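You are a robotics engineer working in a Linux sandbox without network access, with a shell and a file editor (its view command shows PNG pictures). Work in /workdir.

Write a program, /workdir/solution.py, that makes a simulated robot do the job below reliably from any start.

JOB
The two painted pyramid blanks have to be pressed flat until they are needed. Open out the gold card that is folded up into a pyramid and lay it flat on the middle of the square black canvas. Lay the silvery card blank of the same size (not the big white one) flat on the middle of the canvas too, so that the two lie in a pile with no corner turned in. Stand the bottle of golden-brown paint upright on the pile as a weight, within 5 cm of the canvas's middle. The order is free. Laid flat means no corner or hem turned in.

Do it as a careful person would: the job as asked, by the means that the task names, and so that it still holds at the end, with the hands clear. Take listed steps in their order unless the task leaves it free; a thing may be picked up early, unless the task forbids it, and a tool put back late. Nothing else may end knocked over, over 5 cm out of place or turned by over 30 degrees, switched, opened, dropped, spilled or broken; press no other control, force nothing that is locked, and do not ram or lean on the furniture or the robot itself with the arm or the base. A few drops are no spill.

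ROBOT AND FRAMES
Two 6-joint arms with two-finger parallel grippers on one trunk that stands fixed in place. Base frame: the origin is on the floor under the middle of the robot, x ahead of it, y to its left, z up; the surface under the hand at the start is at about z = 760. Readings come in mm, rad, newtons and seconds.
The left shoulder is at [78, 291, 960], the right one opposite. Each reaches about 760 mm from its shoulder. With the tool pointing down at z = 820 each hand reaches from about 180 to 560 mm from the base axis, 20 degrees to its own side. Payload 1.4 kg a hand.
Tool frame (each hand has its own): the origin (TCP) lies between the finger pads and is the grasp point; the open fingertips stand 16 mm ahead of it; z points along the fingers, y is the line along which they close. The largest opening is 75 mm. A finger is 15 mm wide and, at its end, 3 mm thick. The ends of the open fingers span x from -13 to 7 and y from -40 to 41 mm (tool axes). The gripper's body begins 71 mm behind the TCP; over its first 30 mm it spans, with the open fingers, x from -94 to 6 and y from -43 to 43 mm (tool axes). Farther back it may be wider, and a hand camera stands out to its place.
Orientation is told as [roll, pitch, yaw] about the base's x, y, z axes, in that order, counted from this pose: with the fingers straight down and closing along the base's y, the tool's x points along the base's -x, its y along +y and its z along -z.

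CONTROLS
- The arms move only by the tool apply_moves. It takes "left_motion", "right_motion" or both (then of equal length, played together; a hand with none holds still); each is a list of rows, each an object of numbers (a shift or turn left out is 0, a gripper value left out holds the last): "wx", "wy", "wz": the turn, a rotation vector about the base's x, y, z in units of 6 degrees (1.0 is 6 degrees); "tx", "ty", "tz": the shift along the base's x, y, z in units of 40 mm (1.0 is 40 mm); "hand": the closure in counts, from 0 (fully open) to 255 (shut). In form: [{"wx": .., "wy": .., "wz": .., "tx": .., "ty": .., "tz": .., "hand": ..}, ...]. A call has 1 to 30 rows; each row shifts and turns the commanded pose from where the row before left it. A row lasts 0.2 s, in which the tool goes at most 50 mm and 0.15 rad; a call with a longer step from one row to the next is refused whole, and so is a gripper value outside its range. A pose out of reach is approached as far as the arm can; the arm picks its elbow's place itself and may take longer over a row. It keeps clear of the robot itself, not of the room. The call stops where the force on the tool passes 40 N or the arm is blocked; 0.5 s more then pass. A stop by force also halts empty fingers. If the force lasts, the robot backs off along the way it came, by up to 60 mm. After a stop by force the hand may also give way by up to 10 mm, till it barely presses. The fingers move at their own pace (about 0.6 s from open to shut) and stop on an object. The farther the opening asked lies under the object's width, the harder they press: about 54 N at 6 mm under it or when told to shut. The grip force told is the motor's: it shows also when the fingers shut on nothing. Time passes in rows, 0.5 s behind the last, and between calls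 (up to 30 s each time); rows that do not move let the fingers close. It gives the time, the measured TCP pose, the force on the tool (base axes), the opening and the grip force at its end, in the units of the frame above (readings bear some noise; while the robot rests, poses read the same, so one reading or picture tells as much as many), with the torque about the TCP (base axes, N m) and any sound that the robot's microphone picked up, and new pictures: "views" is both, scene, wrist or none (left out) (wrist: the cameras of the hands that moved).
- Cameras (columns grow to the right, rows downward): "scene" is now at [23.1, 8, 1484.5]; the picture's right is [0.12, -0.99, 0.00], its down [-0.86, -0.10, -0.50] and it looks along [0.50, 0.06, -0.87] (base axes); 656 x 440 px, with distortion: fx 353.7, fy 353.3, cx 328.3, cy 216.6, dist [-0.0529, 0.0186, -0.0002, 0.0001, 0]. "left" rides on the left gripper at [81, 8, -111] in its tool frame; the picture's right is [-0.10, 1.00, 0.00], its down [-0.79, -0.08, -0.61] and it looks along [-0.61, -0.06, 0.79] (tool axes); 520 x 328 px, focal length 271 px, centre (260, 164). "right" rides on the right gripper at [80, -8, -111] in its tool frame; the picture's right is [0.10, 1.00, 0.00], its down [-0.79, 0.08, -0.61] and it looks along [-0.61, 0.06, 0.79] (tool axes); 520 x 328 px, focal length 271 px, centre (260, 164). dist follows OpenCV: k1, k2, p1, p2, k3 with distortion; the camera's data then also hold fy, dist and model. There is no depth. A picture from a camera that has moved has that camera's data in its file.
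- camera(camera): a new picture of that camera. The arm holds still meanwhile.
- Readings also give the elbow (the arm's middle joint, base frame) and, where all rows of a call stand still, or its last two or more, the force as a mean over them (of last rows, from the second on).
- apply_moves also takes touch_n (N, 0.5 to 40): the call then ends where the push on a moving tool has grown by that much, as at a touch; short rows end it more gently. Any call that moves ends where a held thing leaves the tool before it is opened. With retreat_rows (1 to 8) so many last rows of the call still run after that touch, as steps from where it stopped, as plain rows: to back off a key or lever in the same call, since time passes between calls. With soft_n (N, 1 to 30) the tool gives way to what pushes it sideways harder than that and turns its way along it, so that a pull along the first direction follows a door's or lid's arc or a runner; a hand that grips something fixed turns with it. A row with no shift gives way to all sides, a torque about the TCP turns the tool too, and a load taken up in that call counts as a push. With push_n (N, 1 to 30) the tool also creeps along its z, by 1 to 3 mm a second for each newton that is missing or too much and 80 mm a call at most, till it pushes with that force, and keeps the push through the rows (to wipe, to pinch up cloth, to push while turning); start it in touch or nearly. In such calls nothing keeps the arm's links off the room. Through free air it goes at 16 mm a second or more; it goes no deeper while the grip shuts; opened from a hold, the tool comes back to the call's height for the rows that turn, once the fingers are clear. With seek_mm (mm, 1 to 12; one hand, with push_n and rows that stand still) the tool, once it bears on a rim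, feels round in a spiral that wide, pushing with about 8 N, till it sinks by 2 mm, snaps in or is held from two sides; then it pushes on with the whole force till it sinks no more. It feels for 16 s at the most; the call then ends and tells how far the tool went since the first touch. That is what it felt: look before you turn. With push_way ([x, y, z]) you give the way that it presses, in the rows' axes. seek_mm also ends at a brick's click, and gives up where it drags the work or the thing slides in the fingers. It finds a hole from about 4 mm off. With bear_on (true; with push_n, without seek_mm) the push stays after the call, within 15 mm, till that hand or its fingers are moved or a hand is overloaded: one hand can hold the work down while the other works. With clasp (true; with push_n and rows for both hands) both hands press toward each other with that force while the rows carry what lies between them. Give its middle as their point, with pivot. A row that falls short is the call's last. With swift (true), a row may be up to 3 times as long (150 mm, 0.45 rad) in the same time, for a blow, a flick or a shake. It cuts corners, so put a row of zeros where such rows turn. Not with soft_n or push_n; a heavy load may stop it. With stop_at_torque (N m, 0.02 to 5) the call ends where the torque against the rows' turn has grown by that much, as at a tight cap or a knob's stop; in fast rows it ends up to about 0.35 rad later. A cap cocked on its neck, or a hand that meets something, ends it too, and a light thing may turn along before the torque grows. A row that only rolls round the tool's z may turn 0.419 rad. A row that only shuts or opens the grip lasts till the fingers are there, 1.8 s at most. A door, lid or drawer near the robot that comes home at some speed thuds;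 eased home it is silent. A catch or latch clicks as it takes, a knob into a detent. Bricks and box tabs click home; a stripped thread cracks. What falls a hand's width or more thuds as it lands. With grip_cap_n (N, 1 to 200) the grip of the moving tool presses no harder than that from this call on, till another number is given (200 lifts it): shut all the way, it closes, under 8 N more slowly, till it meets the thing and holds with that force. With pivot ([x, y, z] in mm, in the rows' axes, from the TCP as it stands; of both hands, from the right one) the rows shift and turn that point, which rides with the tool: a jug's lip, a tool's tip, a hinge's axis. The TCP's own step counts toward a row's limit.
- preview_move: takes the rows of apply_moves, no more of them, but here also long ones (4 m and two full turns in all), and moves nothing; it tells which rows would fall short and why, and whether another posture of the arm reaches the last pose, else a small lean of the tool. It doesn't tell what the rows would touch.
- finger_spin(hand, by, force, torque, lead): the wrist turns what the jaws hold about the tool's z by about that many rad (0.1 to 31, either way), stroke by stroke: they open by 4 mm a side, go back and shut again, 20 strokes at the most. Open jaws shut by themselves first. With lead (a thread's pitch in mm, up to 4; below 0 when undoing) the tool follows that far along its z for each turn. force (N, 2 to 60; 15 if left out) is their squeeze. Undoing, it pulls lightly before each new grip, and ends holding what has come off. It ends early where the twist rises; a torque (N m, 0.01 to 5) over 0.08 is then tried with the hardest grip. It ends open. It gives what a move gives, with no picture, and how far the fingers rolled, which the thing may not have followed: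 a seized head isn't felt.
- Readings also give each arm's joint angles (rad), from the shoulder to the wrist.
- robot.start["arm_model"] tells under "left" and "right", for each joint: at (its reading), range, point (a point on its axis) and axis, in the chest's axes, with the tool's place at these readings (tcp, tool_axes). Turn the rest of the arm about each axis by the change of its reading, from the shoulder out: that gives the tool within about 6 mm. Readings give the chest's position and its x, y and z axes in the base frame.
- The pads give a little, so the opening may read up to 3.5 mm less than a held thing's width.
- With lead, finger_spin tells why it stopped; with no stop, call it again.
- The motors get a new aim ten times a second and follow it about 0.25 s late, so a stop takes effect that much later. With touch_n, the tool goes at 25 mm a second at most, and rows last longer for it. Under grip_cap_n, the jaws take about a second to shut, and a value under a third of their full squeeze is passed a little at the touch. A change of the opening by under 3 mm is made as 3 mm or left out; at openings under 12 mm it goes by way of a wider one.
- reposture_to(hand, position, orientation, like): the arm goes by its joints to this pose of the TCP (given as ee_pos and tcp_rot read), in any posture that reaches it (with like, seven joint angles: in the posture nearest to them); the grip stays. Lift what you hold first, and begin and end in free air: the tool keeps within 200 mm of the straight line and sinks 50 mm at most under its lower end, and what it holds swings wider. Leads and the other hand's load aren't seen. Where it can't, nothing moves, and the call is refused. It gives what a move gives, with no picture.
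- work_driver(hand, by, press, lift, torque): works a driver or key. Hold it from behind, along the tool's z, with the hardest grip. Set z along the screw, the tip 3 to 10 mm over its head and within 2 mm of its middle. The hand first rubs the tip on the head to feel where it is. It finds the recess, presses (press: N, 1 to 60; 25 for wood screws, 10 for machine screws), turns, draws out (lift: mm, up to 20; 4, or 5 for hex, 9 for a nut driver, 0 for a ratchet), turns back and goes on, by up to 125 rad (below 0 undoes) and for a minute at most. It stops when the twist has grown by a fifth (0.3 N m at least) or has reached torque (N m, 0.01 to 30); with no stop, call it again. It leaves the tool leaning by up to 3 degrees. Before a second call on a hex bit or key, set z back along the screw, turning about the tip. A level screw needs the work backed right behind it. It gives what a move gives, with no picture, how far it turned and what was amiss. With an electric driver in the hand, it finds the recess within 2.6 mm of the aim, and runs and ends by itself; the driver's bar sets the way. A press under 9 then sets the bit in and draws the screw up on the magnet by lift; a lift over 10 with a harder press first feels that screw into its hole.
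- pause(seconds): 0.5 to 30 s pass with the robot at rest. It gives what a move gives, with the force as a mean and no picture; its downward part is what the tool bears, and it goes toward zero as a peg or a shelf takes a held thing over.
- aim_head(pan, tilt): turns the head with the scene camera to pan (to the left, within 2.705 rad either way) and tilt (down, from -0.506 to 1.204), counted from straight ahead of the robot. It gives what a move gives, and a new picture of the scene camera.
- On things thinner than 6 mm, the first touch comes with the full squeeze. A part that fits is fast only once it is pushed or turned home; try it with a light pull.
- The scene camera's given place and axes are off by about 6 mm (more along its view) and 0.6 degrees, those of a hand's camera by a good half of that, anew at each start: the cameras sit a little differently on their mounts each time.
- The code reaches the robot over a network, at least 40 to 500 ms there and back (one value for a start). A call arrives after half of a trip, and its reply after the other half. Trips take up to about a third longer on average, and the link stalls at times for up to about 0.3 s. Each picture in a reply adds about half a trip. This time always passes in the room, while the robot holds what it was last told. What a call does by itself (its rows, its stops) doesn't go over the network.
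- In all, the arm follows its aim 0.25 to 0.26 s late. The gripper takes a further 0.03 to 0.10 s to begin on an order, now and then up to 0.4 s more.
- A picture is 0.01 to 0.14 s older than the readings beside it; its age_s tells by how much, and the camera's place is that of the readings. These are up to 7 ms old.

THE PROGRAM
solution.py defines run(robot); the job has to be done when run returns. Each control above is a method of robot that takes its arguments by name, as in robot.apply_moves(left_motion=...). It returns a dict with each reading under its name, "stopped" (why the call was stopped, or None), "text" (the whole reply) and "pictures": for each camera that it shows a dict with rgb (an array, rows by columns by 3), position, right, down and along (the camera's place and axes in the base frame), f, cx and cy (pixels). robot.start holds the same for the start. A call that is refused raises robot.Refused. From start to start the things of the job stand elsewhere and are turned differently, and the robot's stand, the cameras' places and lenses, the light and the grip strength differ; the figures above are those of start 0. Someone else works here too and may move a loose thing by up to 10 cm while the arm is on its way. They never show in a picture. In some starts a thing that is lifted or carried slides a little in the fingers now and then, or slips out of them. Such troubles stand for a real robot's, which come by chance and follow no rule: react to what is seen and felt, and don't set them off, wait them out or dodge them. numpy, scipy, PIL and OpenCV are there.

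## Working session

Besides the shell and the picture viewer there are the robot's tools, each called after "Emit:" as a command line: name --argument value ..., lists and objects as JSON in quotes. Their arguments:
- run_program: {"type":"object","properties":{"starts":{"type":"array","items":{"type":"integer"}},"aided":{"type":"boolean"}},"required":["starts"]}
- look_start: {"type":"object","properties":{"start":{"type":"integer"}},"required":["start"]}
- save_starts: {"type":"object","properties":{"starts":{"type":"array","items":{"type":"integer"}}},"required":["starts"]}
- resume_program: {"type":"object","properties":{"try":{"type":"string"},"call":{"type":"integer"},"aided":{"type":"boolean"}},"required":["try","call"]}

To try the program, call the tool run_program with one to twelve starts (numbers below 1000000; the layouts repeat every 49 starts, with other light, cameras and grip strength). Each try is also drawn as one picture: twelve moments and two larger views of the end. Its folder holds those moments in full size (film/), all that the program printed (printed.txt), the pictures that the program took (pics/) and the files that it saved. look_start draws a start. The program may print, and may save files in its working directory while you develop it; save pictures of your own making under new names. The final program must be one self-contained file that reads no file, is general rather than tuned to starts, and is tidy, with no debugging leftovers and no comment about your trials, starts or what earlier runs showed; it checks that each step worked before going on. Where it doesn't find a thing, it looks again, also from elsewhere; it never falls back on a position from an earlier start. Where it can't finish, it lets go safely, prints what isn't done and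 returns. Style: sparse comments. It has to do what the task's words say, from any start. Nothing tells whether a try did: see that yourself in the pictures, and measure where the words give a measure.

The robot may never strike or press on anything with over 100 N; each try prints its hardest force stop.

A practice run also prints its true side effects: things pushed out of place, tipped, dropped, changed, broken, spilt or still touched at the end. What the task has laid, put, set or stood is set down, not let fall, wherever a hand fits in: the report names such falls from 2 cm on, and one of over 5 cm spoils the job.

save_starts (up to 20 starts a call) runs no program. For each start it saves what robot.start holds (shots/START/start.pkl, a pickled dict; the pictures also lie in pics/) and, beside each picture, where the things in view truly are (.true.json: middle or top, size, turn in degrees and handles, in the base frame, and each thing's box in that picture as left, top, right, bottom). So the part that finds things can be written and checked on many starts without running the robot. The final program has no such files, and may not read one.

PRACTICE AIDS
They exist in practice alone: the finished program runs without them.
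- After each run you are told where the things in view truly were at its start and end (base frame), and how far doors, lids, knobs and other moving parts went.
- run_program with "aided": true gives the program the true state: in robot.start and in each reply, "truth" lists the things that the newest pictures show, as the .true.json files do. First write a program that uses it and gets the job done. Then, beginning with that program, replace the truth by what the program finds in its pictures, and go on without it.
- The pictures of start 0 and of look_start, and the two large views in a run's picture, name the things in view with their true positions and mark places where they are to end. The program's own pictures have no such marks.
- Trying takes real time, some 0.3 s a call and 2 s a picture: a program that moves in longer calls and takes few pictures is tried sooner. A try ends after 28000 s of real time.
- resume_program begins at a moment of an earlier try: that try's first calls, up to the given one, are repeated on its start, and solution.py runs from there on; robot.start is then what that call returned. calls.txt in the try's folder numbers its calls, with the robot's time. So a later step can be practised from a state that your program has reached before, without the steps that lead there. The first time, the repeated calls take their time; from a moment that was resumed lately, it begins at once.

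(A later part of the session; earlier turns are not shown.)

```bash
cd /workdir && cat src/e_job.py
```

```text
from d_plan import *

TRAVEL_Z = 945.0
SCOOP_OPENING = 30.0
SCOOP_TIP = np.array([5, -SCOOP_OPENING / 2 - 1.5, 16])
SCOOP_ROLLS = (90, 95, 86)
LIGHT_GRIPS, FULL_GRIP = (5, 3.5, 6.5), 200
PAD = np.array([-4.0, 0.0, 7.0])
SHUT_FINGERS = np.array([[6, 0, 20], [6, -48, -71], [6, 48, -71]], float)
STILL = np.zeros(3)
PEEK = TRACE = lambda *words: None  #dev


class Job:
    def __init__(self, robot):
        self.robot, self.body = robot, Body(robot)
        self.left, self.right = self.body.left, self.body.right
        self.mount, self.last, self.felt_table, self.slack = {}, None, TABLE_Z + 4, 14.0
        self.scoop_rolls, self.light_grips, self.failed_leans = cycle(SCOOP_ROLLS), cycle(LIGHT_GRIPS), []

    # Moving and feeling

    def must(self, done):
        if not done:
            raise Trouble("a move was stopped")

    def other_hand(self, arm):
        other = self.right if arm is self.left else self.left
        return hand_obstacle(other, *other.pose())

    def travel(self, goals, **options):
        """Goes up, over and down to the poses."""
        paths = {}
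        for arm, (p, R) in goals.items():
            rises = (arm.line(top, step=25) for top in arm.points_over(arm.pose()[0], TRAVEL_Z))
            path = next(filter(None, rises), [arm.q])
            for top in arm.points_over(p, TRAVEL_Z):
                q = arm.solve(top, R)
                descent = q is not None and arm.line(p, q=q)
                if descent:
                    paths[arm] = path + arm.swing(q, path[-1]) + descent
                    break
            else:
                raise Trouble("a place is out of reach")
        self.must(self.body.play(paths, **options))

    def withdraw(self, *arms, back=0):
        """Takes the hands to their rests; where they are in each other's way, they first edge apart."""
        for _ in range(5):
            try:
                return self.travel({arm: self.rest_pose(arm, back) for arm in arms})
            except Trouble:
                for arm in arms:
                    ways = hand_balls(arm, *arm.pose())[:, None] - self.other_hand(arm)[:, :3]
                    away = min(ways.reshape(-1, 3), key=np.linalg.norm)
                    self.body.play({arm: arm.line(arm.pose()[0] + at_height(capped(away, 35), 12)) or [arm.q]})
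        raise Trouble("a hand cannot be withdrawn")

    def rest_pose(self, arm, back):
        side = 1 if arm is self.left else -1
        return np.array([260 - back, side * 470, 1050]), tool(side * 35, 15)

    def height(self, arm):
        return arm.measured(self.body.reply)[0][2]

    def touch_down(self, arm, press, **options):
        """Lowers the hand till it stops sinking, and leaves it told to go deeper by press."""
        lag = np.inf
        for _ in range(24):
            before = self.height(arm)
            if not self.body.shift(arm, -7 * UP, step=7.5) and not self.body.reply["stopped"]:
                raise Trouble("the hand cannot sink")
            level = self.height(arm)
            held = level - arm.pose()[0][2] - lag
            if before - level < 2.5 and held > 6:
                break
            lag = min(lag, level - arm.pose()[0][2])
        else:
            raise Trouble("no surface is felt")
        self.body.shift(arm, (held - press) * UP, step=5, rest=1, **options)
        for _ in range(3):
            if self.height(arm) > level + 0.8:
                self.body.shift(arm, -2 * UP, rest=1, **options)
        TRACE("touch", arm.side, "tip z", round(level + 16 * arm.pose()[1][2, 2]), "lag", round(lag), "held", round(held), "now", round(self.height(arm) - level, 1))  #dev
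        return level

    def creep(self, arm, way, level):
        """Slides a fingertip over the table in short steps, easing off where it sticks and sinking where it floats."""
        def behind():
            return (arm.pose()[0] - arm.measured(self.body.reply)[0]) @ way / np.linalg.norm(way)

        steps, usual = int(np.linalg.norm(way) / 6) + 1, behind()
        log = []  #dev
        for _ in range(steps):
            rise = 2.0 if behind() > usual + 4.5 else -1.5 if self.height(arm) > level + 0.8 else 0.0
            self.must(self.body.shift(arm, way / steps + rise * UP, step=4))
            log.append("%.0f/%.1f/%.0f" % (behind() - usual, self.height(arm) - level, np.linalg.norm(self.body.reply["right_contact_force"])))  #dev
        TRACE("creep", *log)  #dev

    # Looking

    def survey(self):
        """Clears the hands away and finds the things, if need be with the head turned elsewhere."""
        for back, pan, tilt in ((0, 0.0, 0.95), (60, -0.25, 0.85), (60, 0.25, 1.05)):
            self.withdraw(self.left, self.right, back=back)
            self.robot.aim_head(pan=pan, tilt=tilt)
            scene = self.look()
            if not scene.missing():
                self.last = scene
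                return scene
        raise Trouble("not found: " + ", ".join(scene.missing()))

    def look(self):
        return Scene(self.robot.camera(camera="scene")["pictures"]["scene"], self.last)

    def hand_view(self, arm):
        return View(self.body.reply["pictures"][arm.side], arm.measured(self.body.reply)[1] @ self.mount.get(arm, STILL))

    def lower_finger(self, arm, behind=0.0):
        """The point of the lower finger's tip that the hand's camera sees."""
        p, R = arm.measured(self.body.reply)
        return p + R @ [5, -self.body.opening(arm) / 2 - 1.5, 16 - behind]

    def learn_mount(self, arm):
        """Finds how the hand's camera sits from where the lower fingertip shows."""
        view, tip = View(self.body.reply["pictures"][arm.side]), self.lower_finger(arm)
        pixel = find_fingertip(view, tip, self.lower_finger(arm, 40))
        if pixel is not None:
            ray = view.ray(pixel)
            seen = view.origin + ray * np.linalg.norm(tip - view.origin) / np.linalg.norm(ray)
            self.mount[arm] = (tip - seen) @ arm.measured(self.body.reply)[1]
        TRACE("mount", np.round(self.mount.get(arm, 0), 1))  #dev

    # Drawing the silver blank onto the canvas, with the pyramid riding on it

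    def approach(self, corner, crease):
        return crease + np.clip(wrap(self.right.bearing(corner) - crease), -18, 18)

    def room_needed(self, scene, corner, crease):
        """The least shift of the silver blank that lets a finger get at its corner past the canvas."""
        rim = to_points(complex(*corner[:2]) + Carry.RIM * np.exp(1j * np.radians(crease)))

        def cost(shift):
            lane = corner + shift - np.outer(np.arange(0, 61, 10), heading(self.approach(corner + shift, crease)))
            blocked = max(scene.on_canvas(lane).max() + 16, 0)
            reach = flat_distance(corner + shift, self.right.points[0])
            if not shift.any():
                return 1000 * (blocked + max(reach - 675, 0))
            return (np.linalg.norm(shift) + 20 * blocked + 3 * max(scene.on_canvas(rim + shift).max() + 10, 0)
                    + shortfall(scene.free_space(rim + shift).min(), 15)
                    + 2 * max(reach - 650, 0))

        return min(grid(np.arange(-40, 111, 10.0), np.arange(-100, 101, 10.0), [0]), key=cost)

    def fetch_cards(self, scene):
        body = self.body
        corner, crease = scene.on_silver(-CARD_HALF, -CARD_HALF), wrap(scene.silver[2] + 45)
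        room = self.room_needed(scene, corner, crease)
        az = self.approach(corner + room, crease)
        carry = Carry(scene, self.right, corner + room, crease, az)
        TRACE("room", room.round(), "az", round(az), "bottle gap", round(carry.bottle_gap), (carry.turns[::6] + crease).round(), carry.report)  #dev
        if carry.bottle_gap < 25 and self.move_bottle_aside(scene, carry.swept):
            return
        self.pin_silver(scene, room)
        pixel = self.hover_at_corner(corner + room, crease, self.scoop_stance(corner + room, az), not room.any())
        try:
            level = self.scoop_corner(pixel, crease, az)
            self.must(body.shift(self.left, 50 * UP))
            self.withdraw(self.left)
            self.draw_silver(scene, carry, level + 20)
        finally:
            body.shift(self.right, 2 * UP, hand=counts(16), rest=3)
            body.shift(self.right, -40 * heading(azimuth(self.right.pose()[1][:, 2])) + 4 * UP, step=10)

    def pin_silver(self, scene, room):
        """Pins the blank with the left hand; if room is needed before its corner, both hands draw it back."""
        spots = {self.left: scene.on_silver(-70, 64)}
        if room.any():
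            spots[self.right] = scene.on_silver(-66, -66)
        goals = {}
        for arm, spot in spots.items():
            tips = spot + np.array([60 * UP, STILL, room + 12 * heading(scene.silver[2]), room + 60 * UP])
            tools = [tool(arm.bearing(spot), tilt, 90) for tilt in (40, 46, 52, 58)]
            stances = [Stance(spot, R, tips - 16 * R[:, 2], 2 * rank) for rank, R in enumerate(tools)]
            R = choose_stance(scene, arm, stances, bottle_obstacle(scene.bottle)).R
            goals[arm] = spot - 16 * R[:, 2] + 42 * UP, R
        self.travel(goals, hand=SHUT)
        for arm in spots:
            level = self.touch_down(arm, 8)
        if room.any():
            self.felt_table = level + 16 * self.right.pose()[1][2, 2] + TABLE_Z - spots[self.right][2]
            self.must(self.body.play({arm: arm.line(arm.pose()[0] + room, step=8) for arm in spots}))
            self.body.shift(self.right, 45 * UP)

    def scoop_stance(self, corner, az):
        """The steeper the finger, the lower is its tip's upper edge, which has to pass under the corner."""
        roll, tip = next(self.scoop_rolls), at_height(corner + 32 * heading(az), TABLE_Z)
        stances = [tool(az, tilt, roll) for tilt in (42, 45, 48, 51, CARRY_TILT)]
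        return next((R for R in stances if self.right.solve(tip - R @ SCOOP_TIP, R) is not None), stances[-1])

    def hover_at_corner(self, corner, crease, R, from_afar):
        """Holds the open right hand over the blank's corner; gives the corner's pixel in the hand's picture."""
        arm, corner = self.right, corner + (self.felt_table - TABLE_Z) * UP
        hover = corner - R @ SCOOP_TIP - 25 * heading(azimuth(R[:, 2])) + 32 * UP
        options = dict(hand=counts(SCOOP_OPENING), rest=2, views="wrist")
        if from_afar:
            self.travel({arm: (hover, R)}, **options)
        else:
            self.must(self.body.slide(arm, hover, R, **options))
        self.learn_mount(arm)
        pixel = find_corner(self.hand_view(arm), corner, crease)
        if pixel is None:
            raise Trouble("the silver card's corner is not where it was")
        TRACE("hover corner", (self.hand_view(arm).hit(pixel, corner[2] + 2) - corner).round())  #dev
        return pixel

    def scoop_corner(self, pixel, crease, az):
        """Slides the right hand's lower finger under the corner and shuts; gives the hand's height on the table."""
        body, arm, view = self.body, self.right, self.hand_view(self.right)
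        ahead, aside = heading(az), heading(az + 90)
        miss = view.hit(pixel, self.felt_table + 3) - self.lower_finger(arm)
        for attempt in range(4):
            body.shift(arm, at_height(miss - 15 * ahead + 5.5 * aside, -5 if attempt == 0 else 0), step=8)
            level = self.touch_down(arm, 4, views="wrist")
            finger, close = self.lower_finger(arm), self.hand_view(arm)
            self.felt_table, corner = finger[2], view.hit(pixel, finger[2] + 2)
            seen = find_corner(close, corner, crease)
            if seen is not None and flat_distance(close.hit(seen, corner[2]), corner) < 18:
                view, pixel, corner = close, seen, close.hit(seen, corner[2])
            miss = corner - finger
            TRACE("miss ahead %.1f aside %.1f" % (miss @ ahead, miss @ aside), view is close)  #dev
            if 5 < miss @ ahead < 26 and abs(miss @ aside + 5.5) < 3:
                break
            body.shift(arm, 22 * UP, step=10)
        else:
            raise Trouble("the finger did not come to the silver card's corner")
        self.creep(arm, (miss @ ahead + 9) * ahead, level)
        self.must(body.shift(arm, 5 * ahead + 3 * UP, step=4))
        (p, steep), flat = arm.pose(), tool(az, CARRY_TILT, 90)
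        turned = (steep - flat) @ SCOOP_TIP
        self.must(body.slide(arm, p + turned + 9 * ahead + 3 * UP, flat, step=6))
        body.shift(arm, 4 * UP, hand=SHUT, rest=4)
        TRACE("grip", body.opening(arm))  #dev
        if not self.holds_card():
            raise Trouble("the silver card's corner was missed")
        return level + turned[2]

    def holds_card(self):
        return 0.15 < self.body.opening(self.right) < 6

    def draw_silver(self, scene, carry, z):
        body, arm = self.body, self.right
        bottle = find_bottle(View(self.robot.camera(camera="scene")["pictures"]["scene"]), TABLE_Z)
        if bottle is not None and 25 < flat_distance(bottle, scene.bottle) < 130:
            raise Trouble("the bottle has been moved")
        self.must(body.slide(arm, at_height(arm.pose()[0], z), step=8))
        p, R = arm.pose()
        path = [arm.q]
        for grip, turn in zip(carry.grips, carry.turns):
            path += arm.line(p + grip - at_height(carry.grips[0], CARRY_Z), rot_z(turn) @ R, 16, path[-1]) or []
        cut = CUT.pop() if CUT else 1  #dev
        path = path[:int(len(path) * cut)]  #dev
        drawn = body.play({arm: path}, rest=1)
        drawn = drawn and cut == 1  #dev
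        for blank in (scene.silver, scene.gold):
            blank[2] += wrap(azimuth(arm.pose()[1][:, 2]) - azimuth(R[:, 2]))
        TRACE("carried", body.opening(arm))  #dev
        if not drawn or not self.holds_card():
            raise Trouble("the silver card was not brought all the way")
        scene = self.look()
        if scene.silver is not None and 8 < np.linalg.norm(scene.miss(scene.silver)) < 60:
            body.shift(arm, scene.miss(scene.silver), step=8)

    # Pressing and sliding the cards

    def finger_stance(self, scene, arm, spots, merits, way=STILL, *obstacles):
        """A good spot of the cards for the shut fingers, and a stance in which they can slide it the given way."""
        side, stances = 1 if arm is self.right else -1, []
        leans = list(product((30, 40, 20), (20, 40, 0, -20, 65, 90), (90, -90)))
        for index in best_apart(spots, merits):
            spot = spots[index]
            low = at_height(spot, scene.surface(spot) - 10)
            for rank, (tilt, turn, roll) in enumerate(leans):
                R = tool(arm.bearing(spot) + side * turn, tilt, side * roll)
                places = np.array([spot + 60 * UP, low, low + way]) - 16 * R[:, 2]
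                failures = sum(np.vdot(R, failed) > 2.97 for failed in self.failed_leans)
                dislike = merits.max() - merits[index] + 10 * rank / len(leans) + 25 * failures
                stances.append(Stance(spot, R, places, dislike))
        return choose_stance(scene, arm, stances, bottle_obstacle(scene.bottle), self.other_hand(arm), *obstacles)

    def finger_on(self, scene, arm, stance, press):
        """Presses the shut fingers down on the cards, after a look at them from near by."""
        body, spot, R = self.body, stance.spot, stance.R
        self.failed_leans.append(R)
        over = spot + 30 * UP - 16 * R[:, 2]
        lookouts = [at_height(over + 45 * R[:, 0] - back * R[:, 2], CANVAS_Z + 165) for back in (120, 60, 0)]
        lookout = next((point for point in lookouts if arm.solve(point, R) is not None), over + 60 * UP)
        self.travel({arm: (lookout, R)}, hand=SHUT, rest=2, views="wrist")
        shift = cards_shift(self.hand_view(arm), scene.pile(), spot, lookout + SHUT_FINGERS @ R.T)
        TRACE("gold shift", arm.side, "stance", round(azimuth(R[:, 2]) - arm.bearing(spot)), round(np.degrees(np.arccos(-R[2, 2]))), None if shift is None else shift.round(), "spot", (spot - scene.middle)[:2].round(), "cost", np.round(COST), round(MATCH[-1], 2))  #dev
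        if shift is None or np.linalg.norm(shift) > 50:
            raise Trouble("the cards are not where they were")
        over += at_height(shift, 0)
        self.must(body.play({arm: arm.line(at_height(over, max(over[2], CANVAS_Z + 125)))}))
        self.must(body.slide(arm, over))
        self.must(body.slide(arm, at_height(over, scene.surface(spot) + 28 - 16 * R[2, 2]), step=7))
        self.touch_down(arm, press)
        self.failed_leans.pop()

    def slide_by(self, scene, arm, spots, merits, way):
        self.finger_on(scene, arm, self.finger_stance(scene, arm, spots, merits, way), 7)
        start = arm.measured(self.body.reply)[0]  #dev
        self.must(self.body.shift(arm, way, step=6))
        TRACE("slid", way.round(), (arm.measured(self.body.reply)[0] - start).round())  #dev

    def open_gold(self, scene):
        """A press on its middle face, just behind the apex, spreads the pyramid."""
        stance = self.finger_stance(scene, self.left, scene.on_gold(180, 18)[None], np.zeros(1))
        self.finger_on(scene, self.left, stance, 8)

    def gold_spots(self, scene, way, alone):
        """Spots for sliding the gold blank, alone or with the silver one, and their merits."""
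        spots = np.array([scene.on_gold(az, radius) for az in range(60, 301, 15) for radius in range(30, 101, 10)])
        over_silver = on_blank(scene.silver, spots)
        if alone:
            along = np.array([on_blank(scene.silver, spots + share * way) for share in np.linspace(0, 1, 5)])
            over_silver = np.maximum(-along.max(0), np.minimum(along.min(0), 20))
        margin = np.min([over_silver, on_blank(scene.gold, spots), scene.on_canvas(spots), scene.on_canvas(spots + way)], 0)
        return spots, 3 * np.minimum(margin, 25) - np.linalg.norm(spots - scene.on_gold(180, 40), axis=1) / 2

    def bare_silver(self, scene, way, gold_way=STILL):
        """Spots of the silver blank, and by how much each stays on the canvas and beside the gold blank."""
        spots = np.array([scene.on_silver(x, y) for x, y in grid(*[np.arange(-96, 97, 8)] * 2)])
        margins = [on_blank(scene.silver, spots), scene.on_canvas(spots), scene.on_canvas(spots + way)]
        margins += [-on_blank(scene.gold, spots - share * gold_way) for share in (0, 0.5, 1)]
        return spots, np.min(margins, 0)

    def slide_gold_alone(self, scene, way, pins, margins):
        """The right hand pins the silver blank while the left one slides the gold one over it."""
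        spots, merits = self.gold_spots(scene, way, True)
        coming = self.finger_stance(scene, self.left, spots, merits, way)
        pin = self.finger_stance(scene, self.right, pins, 4 * margins, STILL, hand_obstacle(self.left, coming.places, coming.R))
        self.finger_on(scene, self.right, pin, 9)
        self.slide_by(scene, self.left, spots, merits, way)

    # The bottle

    def bottle_stances(self, scene, goal):
        """The right hand's orientations for taking the bottle and for setting it down at the goal."""
        def stance(foot, tilt):
            cap, az = foot + CAP_Z * UP, self.right.bearing(foot)
            places = np.array([cap + 45 * UP, cap + 20 * heading(az)])
            stances = [Stance(foot, tool(az + turn, tilt), places, abs(turn) / 6) for turn in range(-30, 61, 15)]
            return choose_stance(scene, self.right, stances, self.other_hand(self.right)).R

        for tilt in (30, 38, 46, 54, 60, 64, 68, 72, 76):
            try:
                return stance(scene.bottle, tilt), stance(goal, tilt)
            except Trouble:
                continue
        raise Trouble("the bottle is out of reach")

    def take_bottle(self, scene, R):
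        """Nears the bottle's cap look by look and grips it."""
        body, arm, cap = self.body, self.right, scene.cap()
        stages = [(15, 90), (8, 0)] if scene.fallen else [(20, 65), (12, 25)] + [(7, 0)] * 5
        self.travel({arm: (cap - R @ PAD - 140 * R[:, 2], R)}, hand=0, rest=2, views="wrist")
        if arm not in self.mount:
            self.learn_mount(arm)
        for doubt, short in stages:
            shift = cap_shift(self.hand_view(arm), cap, scene.bottle_axes, doubt)
            if shift is None or np.linalg.norm(shift) > 3 * doubt:
                raise Trouble("the bottle is not where it was")
            cap = cap + shift
            goal = cap - R @ PAD - short * R[:, 2]
            miss = goal - arm.measured(body.reply)[0]
            TRACE("bottle tilt", round(np.degrees(np.arccos(-R[2, 2]))), "miss", (miss @ R).round(), round(MATCH[-1], 2))  #dev
            if not short and (abs(miss @ R) < (3, 4, 4)).all():
                break
            if np.linalg.norm(miss) > 15:
                self.must(body.shift(arm, miss, step=10 + short / 8))
            if not short:
                body.settle(arm, goal)
            body.grip(arm, 0, rest=1, views="wrist")
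        body.grip(arm, SHUT, rest=4)
        TRACE("cap", body.opening(arm))  #dev
        if not self.holds_bottle():
            raise Trouble("the bottle's cap was missed")

    def holds_bottle(self):
        return 28 < self.body.opening(self.right) < 42 and self.body.reply["right_finger_force"] > 1

    def bottle_route(self, scene, goal):
        """Places for the bottle's foot: close over the table and the pile, and round other things."""
        shares = np.linspace(0, 1, 25)[:, None]
        straight = scene.bottle + shares * (goal - scene.bottle)
        bow = np.sin(np.pi * shares) * heading(azimuth(goal - scene.bottle) + 90)
        for width in (0, 30, -30, 60, -60, 100, -100):
            feet = straight + width * bow
            free = scene.free_space(feet)
            if free.min() >= min(BOTTLE_RADIUS + 10, free[0] - 5, free[-1] - 5):
                feet[:, 2] = np.interp(scene.on_canvas(feet), (-110, -70), (TABLE_Z, CANVAS_Z + 5)) + 18
                return feet
        return np.array([at_height(foot, CLUTTER_TOP + 16) for foot in straight])

    def carry_bottle(self, places, tools):
        """Carries the bottle through the poses; if the left hand is in the way, that one gives way."""
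        arm = self.right
        for _ in range(2):
            ahead, path = np.linalg.norm(places - arm.pose()[0], axis=1).argmin(), [arm.q]
            for place, R in zip(places[ahead:], tools[ahead:]):
                path += arm.line(place, R, 20, path[-1]) or []
            if self.body.play({arm: path}, grip_cap_n=FULL_GRIP):
                return self.holds_bottle()
            if self.body.reply["stopped"] or not self.holds_bottle():
                break
            self.withdraw(self.left)
            places = places + 25 * UP
        return False

    def release_bottle(self):
        """Sets the bottle down if it is still held, and backs off it."""
        body, arm = self.body, self.right
        for _ in range(4):
            try:
                if self.holds_bottle():
                    self.touch_down(arm, 3)
                    body.grip(arm, counts(48))
                break
            except Trouble:
                self.withdraw(self.left)
                body.shift(arm, -12 * heading(arm.bearing(arm.pose()[0])))
        body.grip(arm, 0, rest=2, grip_cap_n=FULL_GRIP)
        if self.height(arm) < TRAVEL_Z - 20:
            body.shift(arm, -55 * arm.pose()[1][:, 2], step=12)

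    def lead_bottle(self, scene, caps, tools, squeeze=FULL_GRIP):
        """Takes the bottle, leads its cap through the places with the hand in the orientations, and sets it down."""
        body, arm = self.body, self.right
        try:
            self.take_bottle(scene, tools[0])
            places = arm.measured(body.reply)[0] + caps - scene.cap() - (tools - tools[0]) @ PAD
            lifted = body.slide(arm, places[0], step=8, rest=2, grip_cap_n=squeeze) and self.holds_bottle()
            sag = np.clip(arm.pose()[0][2] - self.height(arm), 0, 14)
            carried = lifted and self.carry_bottle(places + sag * UP, tools)
            TRACE("bottle over", body.opening(arm), "sag", round(sag), round(arm.pose()[0][2] - self.height(arm)), "true", PEEK(self))  #dev
            if not carried:
                raise Trouble("the bottle was not brought all the way")
            body.settle(arm, at_height(places[-1], self.height(arm)))
        finally:
            self.release_bottle()

    def move_bottle(self, scene, goal):
        first, final = self.bottle_stances(scene, goal)
        feet = self.bottle_route(scene, goal)
        self.lead_bottle(scene, feet + CAP_Z * UP, between(first, final, len(feet)))

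    def stand_bottle_up(self, scene):
        """Lifts the fallen bottle in so light a grip that it swings upright, and stands it clear of the canvas."""
        cap, az = scene.cap(), azimuth(scene.bottle_axes[:, 2])
        top = at_height(cap, TABLE_Z + CAP_Z + 20)
        goal = top + max(scene.on_canvas(cap) + 60, 0) * heading(azimuth(cap - scene.middle))
        tools = [tool(az + turn, tilt) for turn, tilt in product((0, 180), range(-20, 46, 5))]
        stances = [Stance(cap, R, np.array([cap - 140 * R[:, 2], cap, goal]), 60 * abs(R[2, 0] + 0.3)) for R in tools]
        R = choose_stance(scene, self.right, stances, self.other_hand(self.right)).R
        self.lead_bottle(scene, np.linspace(top, goal, 5), np.array([R] * 5), next(self.light_grips))

    def move_bottle_aside(self, scene, busy):
        """Stands the bottle on a free place far from the busy points; False if it has no better place."""
        spots = grid(np.arange(330, 720, 15.0), np.arange(-450, 0, 15.0), [TABLE_Z])
        to_busy = np.linalg.norm(spots[:, None, :2] - busy[:, :2], axis=-1).min(1)
        merit = (2 * np.minimum(to_busy, 140) + 3 * np.minimum(scene.free_space(spots), 75)
                 + 3 * np.minimum(-scene.on_canvas(spots), 75) - 0.2 * np.linalg.norm(spots - scene.bottle, axis=1)
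                 - 3 * np.maximum(np.linalg.norm((spots - self.right.points[0])[:, :2], axis=1) - 620, 0))
        goal = spots[merit.argmax()]
        TRACE("aside to", goal)  #dev
        if flat_distance(goal, scene.bottle) < 25:
            return False
        self.move_bottle(scene, goal)
        return True

    def weigh_down(self, scene):
        """Holds the springy gold blank flat by a face off the bottle's way, and stands the bottle over its apex."""
        goal = at_height((scene.gold[:2] + scene.middle[:2]) / 2, CANVAS_Z + 2)
        feet, R = self.bottle_route(scene, goal)[-7::2], self.bottle_stances(scene, goal)[1]
        ways = np.array([180, 155, 205, 110, 250, 90, 270])
        spots = np.array([scene.on_gold(az, 72 / np.cos(np.radians(wrap(az, 90)))) for az in ways])
        merits = -abs(ways - 180) / 6 - 3 * shortfall(scene.on_canvas(spots), 20)
        stance = self.finger_stance(scene, self.left, spots, merits, STILL,
                                    bottle_obstacle(feet), hand_obstacle(self.right, feet + CAP_Z * UP, R))
        self.finger_on(scene, self.left, stance, 5)
        self.move_bottle(scene, goal)

    # The whole job

    def undone(self, scene):
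        """What is not as the job asks."""
        checks = {f"the {name} card is not on the canvas's middle": np.linalg.norm(scene.miss(blank)) > self.slack + 14
                  for name, blank in (("gold", scene.gold), ("silver", scene.silver))}
        checks["the gold card does not lie flat"] = scene.gold[3] > FLAT_HEIGHT
        checks["the bottle does not stand on the canvas's middle"] = flat_distance(scene.bottle, scene.middle) > 38
        checks["the bottle is not upright"] = scene.fallen
        return [words for words, failed in checks.items() if failed]

    def next_step(self, scene):
        to_gold, to_silver = scene.miss(scene.gold), scene.miss(scene.silver)
        piled = scene.on_canvas(scene.gold) > 50 and flat_distance(scene.gold, scene.silver) < 80
        if scene.fallen:
            return self.stand_bottle_up(scene)
        if scene.on_canvas(scene.bottle) > -BOTTLE_RADIUS and self.move_bottle_aside(scene, scene.pile().reshape(-1, 3)):
            return
        if np.linalg.norm(to_silver) > 45 and not piled:
            spots, margins = self.bare_silver(scene, to_silver)
            if margins.max() > 18:
                return self.slide_by(scene, self.right, spots, 2 * margins, to_silver)
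            return self.fetch_cards(scene)
        if scene.gold[3] > OPEN_HEIGHT:
            return self.open_gold(scene)
        apart, together = to_gold - to_silver, (to_gold + to_silver) / 2
        pins, margins = self.bare_silver(scene, STILL, apart)
        if np.linalg.norm(apart) > self.slack + 10 and margins.max() > 14:
            TRACE("pin", (pins[margins.argmax()] - scene.middle).round(), round(margins.max()))  #dev
            self.slack = min(self.slack + 3, 32)
            return self.slide_gold_alone(scene, apart, pins, margins)
        if np.linalg.norm(together) > self.slack:
            self.slack = min(self.slack + 3, 32)
            return self.slide_by(scene, self.left, *self.gold_spots(scene, together, False), together)
        return self.weigh_down(scene)


def run(robot):
    job, undone, troubles, weighings = Job(robot), ["the things were not found"], 0, 0
    for steps_left in range(20, -1, -1):
        try:
            scene = job.survey()
            undone = job.undone(scene)
            if flat_distance(scene.bottle, scene.middle) < 45:
                weighings += 1
            if not undone or weighings > 2 or not steps_left or troubles > 7:
                break
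            job.next_step(scene)
        except (Trouble, robot.Refused) as trouble:
            print("Trouble:", trouble)
            troubles += 1
            if troubles > 9:
                break
    print("Not done: " + "; ".join(undone) if undone else "Done.")
```

```bash
cd /workdir && cat src/b_view.py src/c_find.py
```

```text
from a_motion import *


class View:
    """A picture with its camera."""

    def __init__(self, picture, shift=(0, 0, 0)):
        self.rgb = picture["rgb"].astype(np.float32)
        self.origin = np.array(picture["position"], float) + shift
        self.axes = np.array([picture["right"], picture["down"], picture["along"]], float)
        self.focal = np.array([picture["f"], picture.get("fy", picture["f"])])
        self.centre = np.array([picture["cx"], picture["cy"]]) - 0.5
        self.k1, self.k2 = picture.get("dist", (0, 0))[:2]

    def bulge(self, xy):
        r2 = np.minimum((xy ** 2).sum(-1, keepdims=True), 2)
        return 1 + r2 * (self.k1 + r2 * self.k2)

    def project(self, points):
        local = (points - self.origin) @ self.axes.T
        xy = local[..., :2] / np.maximum(local[..., 2:], 1)
        return xy * self.bulge(xy) * self.focal + self.centre

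    def ray(self, pixels):
        seen = xy = (np.asarray(pixels, float) - self.centre) / self.focal
        for _ in range(5):
            xy = seen / self.bulge(xy)
        return xy @ self.axes[:2] + self.axes[2]

    def hit(self, pixels, z):
        ray = self.ray(pixels)
        return self.origin + ray * (z - self.origin[2]) / ray[..., 2:]

    def mask(self, *shapes, margin=1):
        """1 where the convex faces of the shapes show, else 0."""
        mask = np.zeros(self.rgb.shape[:2], np.float32)
        for faces in shapes:
            for face in np.int32(self.project(faces).round()).reshape(-1, faces.shape[-2], 2):
                cv2.fillConvexPoly(mask, face, 1)
        return cv2.dilate(mask, np.ones((2 * margin + 1,) * 2))

    def channel(self, weights, blur=0.7):
        return cv2.GaussianBlur(self.rgb @ np.float32(weights), (0, 0), blur)


RED, GREEN, BLUE = np.eye(3)


def sample(image, pixels):
    flat = np.float32(pixels).reshape(-1, 2)
    padded = np.resize(flat, (-(-len(flat) // 1024), 1024, 2))
    values = cv2.remap(image, padded, None, cv2.INTER_LINEAR, borderMode=cv2.BORDER_REPLICATE)
    return values.reshape(-1, *image.shape[2:])[:len(flat)].reshape(pixels.shape[:-1] + image.shape[2:])


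def grid(*axes):
    return np.stack(np.meshgrid(*axes, indexing="ij"), -1).reshape(-1, len(axes))


def find_corner(view, corner, diagonal):
    """Pixel of a light card's square corner near where it is expected, or None."""
    light = view.channel(GREEN)
    pixel = view.project(corner)
    edges = [view.project(corner + 50 * heading(diagonal + turn)) - pixel for turn in (45, -45)]
    angles = [np.arctan2(e[1], e[0]) for e in edges]
    inward = np.sign(np.sin(angles[1] - angles[0]))
    steps = np.linspace(4, 44, 11)[:, None]
    for reach, pitch, gap, fan in ((75, 2.5, 2.5, 13), (3, 0.5, 1.2, 41)):
        spots = pixel + grid(*[np.arange(-reach, reach + pitch, pitch)] * 2)
        scores = []
        for angle, side in zip(angles, (inward, -inward)):
            turned = angle + np.linspace(-0.3, 0.3, fan)
            along = np.stack([np.cos(turned), np.sin(turned)], -1)[:, None]
            across = side * gap * along[..., ::-1] * [-1, 1]
            points = spots[:, None, None] + steps * along
            step = sample(light, points + across) - sample(light, points - across)
            scores.append(np.tanh(step / 70).mean(-1).max(-1))
        best = np.argmax(scores[0] + scores[1])
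        pixel = spots[best]
    return pixel if min(scores[0][best], scores[1][best]) > 0.2 else None


def find_fingertip(view, tip, knuckle):
    """Pixel of the dark fingertip near where it is expected, or None."""
    red = view.channel(RED)
    (u, v), root = np.round(view.project(tip)).astype(int), np.round(view.project(knuckle)).astype(int)
    left, top = u - 40, v - 22
    window = red[top:root[1] + 10, left:u + 30]
    dark, ground = np.percentile(window[-20:], 15), np.percentile(window[:10], 20)
    if ground < dark + 50:
        return None
    _, labels = cv2.connectedComponents(np.uint8(window < 0.6 * dark + 0.4 * ground))
    finger = np.bincount(labels[-20:].ravel(), minlength=2)[1:].argmax() + 1
    rows, columns = np.nonzero(labels == finger)
    if len(rows) < 100:
        return None
    pixel = np.array([left + columns[rows <= rows.min() + 3].mean(), top + rows.min()])
    return pixel if np.linalg.norm(pixel - (u, v)) < 20 else None
from b_view import *

TABLE_Z = 760.0
CANVAS_Z = 776.0
CANVAS_HALF = 135.0
CARD_HALF = 108.0
APEX_OFFSET = 16.0
CREASE = CARD_HALF * np.sqrt(2)
PYRAMID_HEIGHT, OPEN_HEIGHT, FLAT_HEIGHT = 88.0, 62.0, 20.0
BOTTLE_RADIUS = 32.0
BOTTLE = ((32, 0, 32, 50), (32, 50, 29, 62), (29, 62, 19, 73), (18.5, 80, 18.5, 99))
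CAP_Z = 91.0
STAND_FRONT, STAND_TOP = 170.0, 870.0
STAND = grid((0, STAND_FRONT), (-390, 390), [STAND_TOP])[[0, 1, 3, 2]]
TABLE_AREA = grid(np.arange(200, 900, 6.0), np.arange(-520, 520, 6.0))
MATCH = []  #dev


def spokes(poses, degrees, radius, z):
    """Points round each pose's (x, y) at the given angles."""
    turn = np.radians(degrees)
    x, y = poses[:, :1] + radius * np.cos(turn), poses[:, 1:2] + radius * np.sin(turn)
    return np.stack(np.broadcast_arrays(x, y, z), -1)


def blank_shape(poses, base):
    """A blank's three faces; a pose is x, y, the way to its notch and the height of its apex."""
    height = np.clip(poses[:, 3:], 0, PYRAMID_HEIGHT)
    radius = np.sqrt(CREASE ** 2 - height ** 2)
    spread = 2 * np.degrees(np.arcsin(CARD_HALF / radius))
    corners = spokes(poses, poses[:, 2:3] + 180 + spread * [-1.5, -0.5, 0.5, 1.5], radius, base)
    apex = np.c_[poses[:, :2], base + height][:, None].repeat(3, 1)
    return np.stack([apex, corners[:, :3], corners[:, 1:]], 2)


def on_blank(pose, points):
    """How far inside a blank's outline the points lie; negative outside."""
    faces = blank_shape(pose[None], 0.0)[0, ..., :2]
    outline = np.float32(np.r_[faces[0, :2], faces[:, 2]])
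    return np.array([cv2.pointPolygonTest(outline, (x, y), True) for x, y in points[:, :2].tolist()])


def canvas_shape(poses):
    rim = poses[:, 2:3] + [45, 135, 225, 315]
    return np.stack([spokes(poses, rim, CANVAS_HALF * np.sqrt(2), z) for z in (TABLE_Z, CANVAS_Z)], 1)


def bottle_shape(feet, axes, eye):
    """Outlines of the bottle's round parts (radius and height of foot and top) as the eye sees them."""
    way, origin = ((feet - eye)[:, None] @ axes)[:, 0], np.zeros((len(feet), 2))
    away, distance = np.degrees(np.arctan2(way[:, 1:2], way[:, :1])), np.hypot(way[:, :1], way[:, 1:2])
    faces, shares = [], np.linspace(-1, 1, 8)
    for wide, low, narrow, high in BOTTLE:
        slope = (-(way[:, 2:] + low) * (wide - narrow) / (high - low) - wide) / distance
        edge = np.degrees(np.arccos(np.clip(slope, -0.7, 0.7)))
        far, near = away + edge * shares, away + 180 - (180 - edge) * shares
        top = spokes(origin, np.where(way[:, 2:] + high < 0, far, near), narrow, high)
        foot = spokes(origin, np.where(way[:, 2:] + low < 0, near, far), wide, low)
        faces.append(np.concatenate([top, foot[:, ::-1]], 1))
    return np.stack(faces, 1) @ axes.swapaxes(1, 2)[:, None] + feet[:, None, None]


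def bottle_frames(poses, base):
    """The middle of a resting bottle's foot, and its axes; a pose is x, y and its lean about x and y."""
    axes = rot(np.radians(np.c_[poses[:, 2:], np.zeros(len(poses))]))
    rims = np.reshape(BOTTLE, (-1, 2))
    drop = np.c_[np.linalg.norm(axes[:, :2, 2], axis=1), -axes[:, 2, 2]] @ rims.T
    return np.c_[poses[:, :2], base + drop.max(1)], axes


def sides(faces):
    """Sides of convex pixel polygons, with their outward normals and lengths."""
    along = np.roll(faces, -1, 2) - faces
    length = np.linalg.norm(along, axis=-1, keepdims=True) + 1e-6
    normal = along[..., ::-1] * np.float32([1, -1]) / length
    return along, normal * np.sign((normal * faces * length).sum((2, 3), keepdims=True)), length


def covered(pixels, faces):
    normal = sides(faces)[1]
    depth = normal.reshape(len(faces), -1, 2) @ pixels.swapaxes(1, 2) - (normal * faces).sum(-1).reshape(len(faces), -1, 1)
    return (depth.reshape(*faces.shape[:3], -1) < 0).all(2).any(1)


def outline_match(view, image, faces, gap, hidden=None):
    """How clearly some layer of the image is lighter inside the shapes' outlines than outside, from -1 to 1."""
    faces = np.float32(view.project(faces))
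    along, normal, length = (part[:, :, :, None] for part in sides(faces))
    count = max(2, int((16 if gap > 2 else 32) / faces.shape[2]))
    points = faces[:, :, :, None] + along * np.float32(np.arange(count) + 0.5)[:, None] / count
    inner, outer = ((points + way * gap * normal).reshape(len(faces), -1, 2) for way in (-1, 1))
    weight = length.repeat(count, 3).reshape(len(faces), -1) * ~covered(outer, faces)
    whole = weight.sum(1)
    weight = weight * (abs(outer / view.centre - 1).max(-1) < 0.98)
    if hidden is not None:
        weight = weight * (1 - np.maximum(sample(hidden, outer), sample(hidden, inner)))
    step = np.tanh(np.atleast_3d(sample(image, inner) - sample(image, outer)).max(-1))
    return ((step * weight).sum(1) + 0.3 * (whole - weight.sum(1))) / whole


def best_fit(match, poses, jitter, least=-np.inf, gaps=(6, 5, 4, 3, 2.5, 2, 1.5, 1.5)):
    """Refines the most promising poses; gives the best, or None if it matches too little."""
    random = np.random.default_rng(0)
    for i, gap in enumerate(gaps):
        scores = np.concatenate([match(part, gap) for part in np.array_split(poses, len(poses) // 1000 + 1)])
        order = np.argsort(-scores)
        kept = poses[order[:max(10, 200 >> i)]]
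        trials = kept.repeat(1000 // len(kept), 0)
        poses = np.r_[kept, trials + random.normal(size=trials.shape) * jitter * 0.68 ** i]
    MATCH.append(scores.max())  #dev
    return kept[0] if scores.max() > least else None


def scatter(view, likely, z, near, reach, count, *ranges):
    """Random poses whose middles show where the picture is likely, within reach of near if that is given."""
    spots = TABLE_AREA if near is None else near[:2] + grid(*[np.arange(-reach, reach, 4.0)] * 2)
    good = sample(np.float32(likely), view.project(np.c_[spots, np.full(len(spots), z)])) > 0.5
    spots = spots[good] if good.any() else spots
    random = np.random.default_rng(1)
    return np.column_stack([spots[random.integers(len(spots), size=count)]]
                           + [random.uniform(low, high, count) for low, high in ranges])


def find_canvas(view, last=None):
    """The canvas's x, y and turn, or None."""
    red, green = view.channel(RED), view.channel(GREEN)
    black = -np.clip(np.maximum((red - 80) / 30, (red - green - 15) / 20), 0, 2.5)
    hidden = np.maximum(view.mask(STAND), (green > 110) & (green > 0.8 * red))

    def match(poses, gap):
        moved = 0 if last is None else np.linalg.norm(poses[:, :2] - last[:2], axis=1)
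        return outline_match(view, black, canvas_shape(poses), gap, hidden) - np.minimum(moved / 1500, 0.05)

    poses = scatter(view, cv2.dilate(black, np.ones((91, 91))) > -0.5, CANVAS_Z, None, 0, 30000, (0, 90))
    return best_fit(match, np.r_[poses, around(last, (8, 8, 3))], (6, 6, 3), 0.42)


def around(pose, spread, count=3000):
    """Random poses near one that is known, if any is."""
    return np.empty((0, len(spread))) if pose is None else np.random.default_rng(5).normal(pose, spread, (count, len(spread)))


def find_gold(view, base, hidden, last=None):
    """The gold blank's pose, or None."""
    gold = np.minimum(view.channel(GREEN - BLUE, 1.0), np.maximum(view.channel(GREEN - 0.6 * RED, 1.0), 0)) / 18
    image = gold + np.clip((view.channel(GREEN) - 110) / 120, 0, 0.4)

    def match(poses, gap):
        closed_again = last is not None and last[3] < OPEN_HEIGHT and poses[:, 3] > OPEN_HEIGHT
        return outline_match(view, image, blank_shape(poses, base), gap, hidden) - 0.15 * closed_again

    poses = scatter(view, cv2.dilate(gold, np.ones((9, 9))) > 0.5, base + 40, None, 0, 30000, (0, 360), (0, 100))
    pose = best_fit(match, np.r_[poses, around(last, (20, 20, 8, 25))], (6, 6, 4, 6), 0.4)
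    return pose if pose is None else np.r_[pose[:3], np.clip(pose[3], 0, PYRAMID_HEIGHT)]


def seam_darkness(view, pose, az, base):
    """How much darker than both its sides the pyramid's ridge towards az is."""
    shares = np.linspace(0.5, 0.9, 12)[:, None, None]
    ridge = at_height(pose, base + pose[3]) + shares * (125 * heading(az) - pose[3] * UP)
    light = sample(view.channel(GREEN), view.project(ridge + np.linspace(-21, 21, 15)[:, None] * heading(az + 90)))
    return np.median(np.minimum(light[:, :4].max(1), light[:, -4:].max(1)) - light[:, 4:-4].min(1))


def find_silver(view, base, hidden, gold, last=None):
    """The silver blank's pose, or None; where its notch is covered, it is taken to point as it last did."""
    light, hidden = view.channel(GREEN) / 50, np.maximum(hidden, view.mask(blank_shape(gold[None], base)))

    def match(poses, gap):
        score = outline_match(view, light, blank_shape(poses, base), gap, hidden)
        if last is not None:
            score += np.interp(np.linalg.norm(poses[:, :2] - last[:2], axis=1), (15, 200), (0.1, 0.04))
            score -= np.interp(abs(wrap(poses[:, 2] - last[2])), (30, 70), (0, 0.06))
        return score

    poses = scatter(view, view.channel(GREEN - 0.6 * RED) > 0, base, gold, 170, 35000, (0, 360), (0, 0))
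    return best_fit(match, np.r_[poses, around(last, (15, 15, 6, 0))], (6, 6, 3, 0), 0.45)


def bottleness(view):
    """The bottle is darker than the cards and dishes, and less red than the table."""
    red, green = view.channel(RED), view.channel(GREEN)
    return np.dstack([-red / 50, np.minimum((green + 8) / (red + 8), 0.75) / 0.3])


def bottle_match(view, base):
    """A measure of how well poses fit the bottle with a black cap and golden-brown paint."""
    image, colours = bottleness(view), cv2.GaussianBlur(view.rgb, (0, 0), 1.2)

    def match(poses, gap):
        feet, axes = bottle_frames(poses, base)
        cap, paint = (sample(colours, view.project(feet + z * axes[..., 2] + up * UP)) for z, up in ((92, 6), (48, 0)))
        flaws = np.clip(cap[:, 0] / 60 - 1, 0, 1) + np.clip(4 * paint[:, 2] / (paint[:, 1] + 5) - 2.8, 0, 1)
        return outline_match(view, image, bottle_shape(feet, axes, view.origin), gap) - flaws / 2

    return match


def find_bottle(view, base, near=None):
    """The upright bottle's pose, or None."""
    poses = scatter(view, view.channel(RED) < 80, base + 92, near, 40, 15000, (0, 0), (0, 0))
    return best_fit(bottle_match(view, base), poses, (4, 4, 0, 0), 0.55, (4, 3, 2.5, 2, 1.5, 1.5))


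def find_fallen_bottle(view, near):
    """The pose of the bottle where it lies on the table, level or with its cap down, or None."""
    red, green, blue = map(view.channel, (RED, GREEN, BLUE))
    brown = (green > 0.45 * red) & (green < 0.9 * red) & (blue < 0.75 * green)
    x, y, way, lean = scatter(view, brown, TABLE_Z + 33, near, 420, 40000, (0, 2 * np.pi), (86, 108)).T
    poses, match = np.c_[x - 35 * np.sin(way), y + 35 * np.cos(way), lean * np.cos(way), lean * np.sin(way)], bottle_match(view, TABLE_Z)

    def lying(poses, gap):
        return match(poses, gap) - np.maximum(abs(np.hypot(*poses[:, 2:].T) - 98) - 8, 0) / 50

    return best_fit(lying, poses, (5, 5, 5, 5), 0.58, (4, 4, 3, 3, 2.5, 2, 1.5, 1.5))


def moved(faces, pivot, moves):
    """The faces under each move: a shift, and a turn in degrees about the pivot."""
    turned = (faces - pivot).reshape(-1, 3) @ rot(np.radians(moves[:, 3:])).swapaxes(1, 2)
    return (turned + pivot + moves[:, None, :3]).reshape(-1, *faces.shape)


def cards_shift(view, faces, pivot, fingers):
    """How far a point of the cards shows from where it is expected in a hand's picture, or None."""
    image, hidden, spread = view.channel(GREEN) / 50, view.mask(fingers), np.array([20, 20, 10, 3, 3, 4])

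    def match(moves, gap):
        return outline_match(view, image, moved(faces, pivot, moves), gap, hidden) - 0.05 * ((moves / spread) ** 2).mean(1)

    move = best_fit(match, around(0, spread, 15000), (6, 6, 5, 2, 2, 2), 0.33, (14, 11, 8, 6, 5, 4, 3, 2.5, 2))
    return None if move is None else move[:3]


def cap_shift(view, cap, axes, doubt):
    """How far the bottle's cap shows from where it is expected in a hand's picture, or None."""
    black, paint = -np.log(view.channel(RED) + 15) / 0.7, bottleness(view)
    faces = bottle_shape(cap[None] - CAP_Z * axes[:, 2], axes[None], view.origin)[0]
    spread, share = np.array([doubt, doubt, doubt, 3, 3, 3]), max(axes[2, 2], 0) / 2

    def match(moves, gap):
        bottle = moved(faces, cap, moves)
        by_cap, by_all = outline_match(view, black, bottle[:, -1:], gap), outline_match(view, paint, bottle, gap)
        return share * by_cap + (1 - share) * by_all - 0.02 * ((moves / spread) ** 2).mean(1)

    move = best_fit(match, around(0, spread, 6000), (4, 4, 4, 2, 2, 2), 0.39 + share / 8, (10, 7, 5, 4, 3, 2, 1.5, 1.5))
    return None if move is None else move[:3]


class Scene:
    """What a picture of the head's camera shows; a thing that is not found is None."""

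    def __init__(self, picture, last=None):
        self.view = view = View(picture)
        self.canvas = find_canvas(view, last and last.canvas)
        self.gold = self.silver = self.bottle = None
        if self.canvas is None:
            return
        self.middle, self.base = at_height(self.canvas, CANVAS_Z), TABLE_Z + 3
        self.place_bottle()
        hidden = view.mask(STAND, *self.bottle_faces, margin=2)
        self.gold = find_gold(view, self.base, hidden, last and last.gold)
        if self.gold is not None and self.surface(self.gold) > TABLE_Z:
            self.base = CANVAS_Z + 3
            self.gold = find_gold(view, self.base, hidden, self.gold)
        if self.gold is not None:
            self.silver = find_silver(view, self.base, hidden, self.gold, last and last.silver)
        if self.silver is not None and self.gold[3] > PYRAMID_HEIGHT - 3:
            self.gold[2] = self.seam(last)

    def place_bottle(self):
        """Finds the bottle's foot and axes; one that has slipped from the hand may lie on its side."""
        view, base, self.bottle_faces = self.view, TABLE_Z, []
        pose = find_bottle(view, base)
        self.fallen = pose is None
        if self.fallen:
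            pose = find_fallen_bottle(view, self.middle)
        elif self.surface(pose) > TABLE_Z:
            base, pose = CANVAS_Z + 2, find_bottle(view, CANVAS_Z + 2, pose)
        if pose is not None:
            feet, axes = bottle_frames(pose[None], base)
            self.bottle, self.bottle_axes, self.bottle_faces = feet[0], axes[0], bottle_shape(feet, axes, view.origin)

    def cap(self):
        return self.bottle + CAP_Z * self.bottle_axes[:, 2]

    def seam(self, last):
        """The way to the open ridge of the closed pyramid, whose outline does not tell it."""
        ridges = self.gold[2] + np.array([0, 120, 240])
        if last is None:
            facing = azimuth(self.view.origin[:2] - self.gold[:2])
            return max(ridges, key=lambda az: seam_darkness(self.view, self.gold, az, self.base) - abs(wrap(az - facing)) / 8)
        return min(ridges, key=lambda az: abs(wrap(az - self.silver[2] - last.gold[2] + last.silver[2])))

    def miss(self, blank):
        """The way from a blank's middle, which lies between its apex and its centre of area, to the canvas's."""
        return at_height(self.middle - at_height(blank, 0) + APEX_OFFSET * heading(blank[2]), 0)

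    def pile(self):
        return blank_shape(np.array([self.gold, self.silver]), self.base).reshape(6, 3, 3)

    def missing(self):
        things = {"canvas": self.canvas, "gold card": self.gold, "silver card": self.silver, "bottle": self.bottle}
        return [name for name, pose in things.items() if pose is None]

    def on_canvas(self, points):
        """How far inside the canvas's rim the points lie; negative outside."""
        local = (points[..., :2] - self.canvas[:2]) @ rot_z(self.canvas[2])[:2, :2]
        return CANVAS_HALF - abs(local).max(-1)

    def surface(self, point):
        return CANVAS_Z if self.on_canvas(point) > 0 else TABLE_Z

    def on_silver(self, x, y):
        """A point of the silver blank, with x towards its notch."""
        point = at_height(self.silver, 0) + rot_z(self.silver[2]) @ [x, y, 0]
        return at_height(point, self.surface(point) + 1)

    def on_gold(self, az, radius):
        """A point of the gold blank; az counts from its notch."""
        height = self.gold[3] * max(1 - radius / CARD_HALF, 0)
        return at_height(self.gold, self.base + height) + radius * heading(self.gold[2] + az)

    @cached_property
    def free_map(self):
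        view = self.view
        busy = np.zeros(view.rgb.shape[:2], np.uint8)
        for weights in (GREEN, RED / 2):
            busy |= cv2.morphologyEx(view.channel(weights, 1.0), cv2.MORPH_GRADIENT, np.ones((3, 3))) > 22
        busy = busy * (1 - view.mask(canvas_shape(self.canvas[None]), self.bottle_faces, self.pile(), margin=5))
        spots = grid(np.arange(0, 1100, 5.0), np.arange(-800, 800, 5.0), [TABLE_Z]).reshape(220, 320, 3)
        taken = (sample(busy, view.project(spots)) > 0.5) & (spots[..., 0] > 250)
        return 5 * cv2.distanceTransform(np.uint8(~taken), cv2.DIST_L2, 5)

    def free_space(self, points):
        """Distance over the table to the nearest thing that is no part of the job."""
        return sample(self.free_map, (points[..., 1::-1] + [800, 0]) / 5)
```

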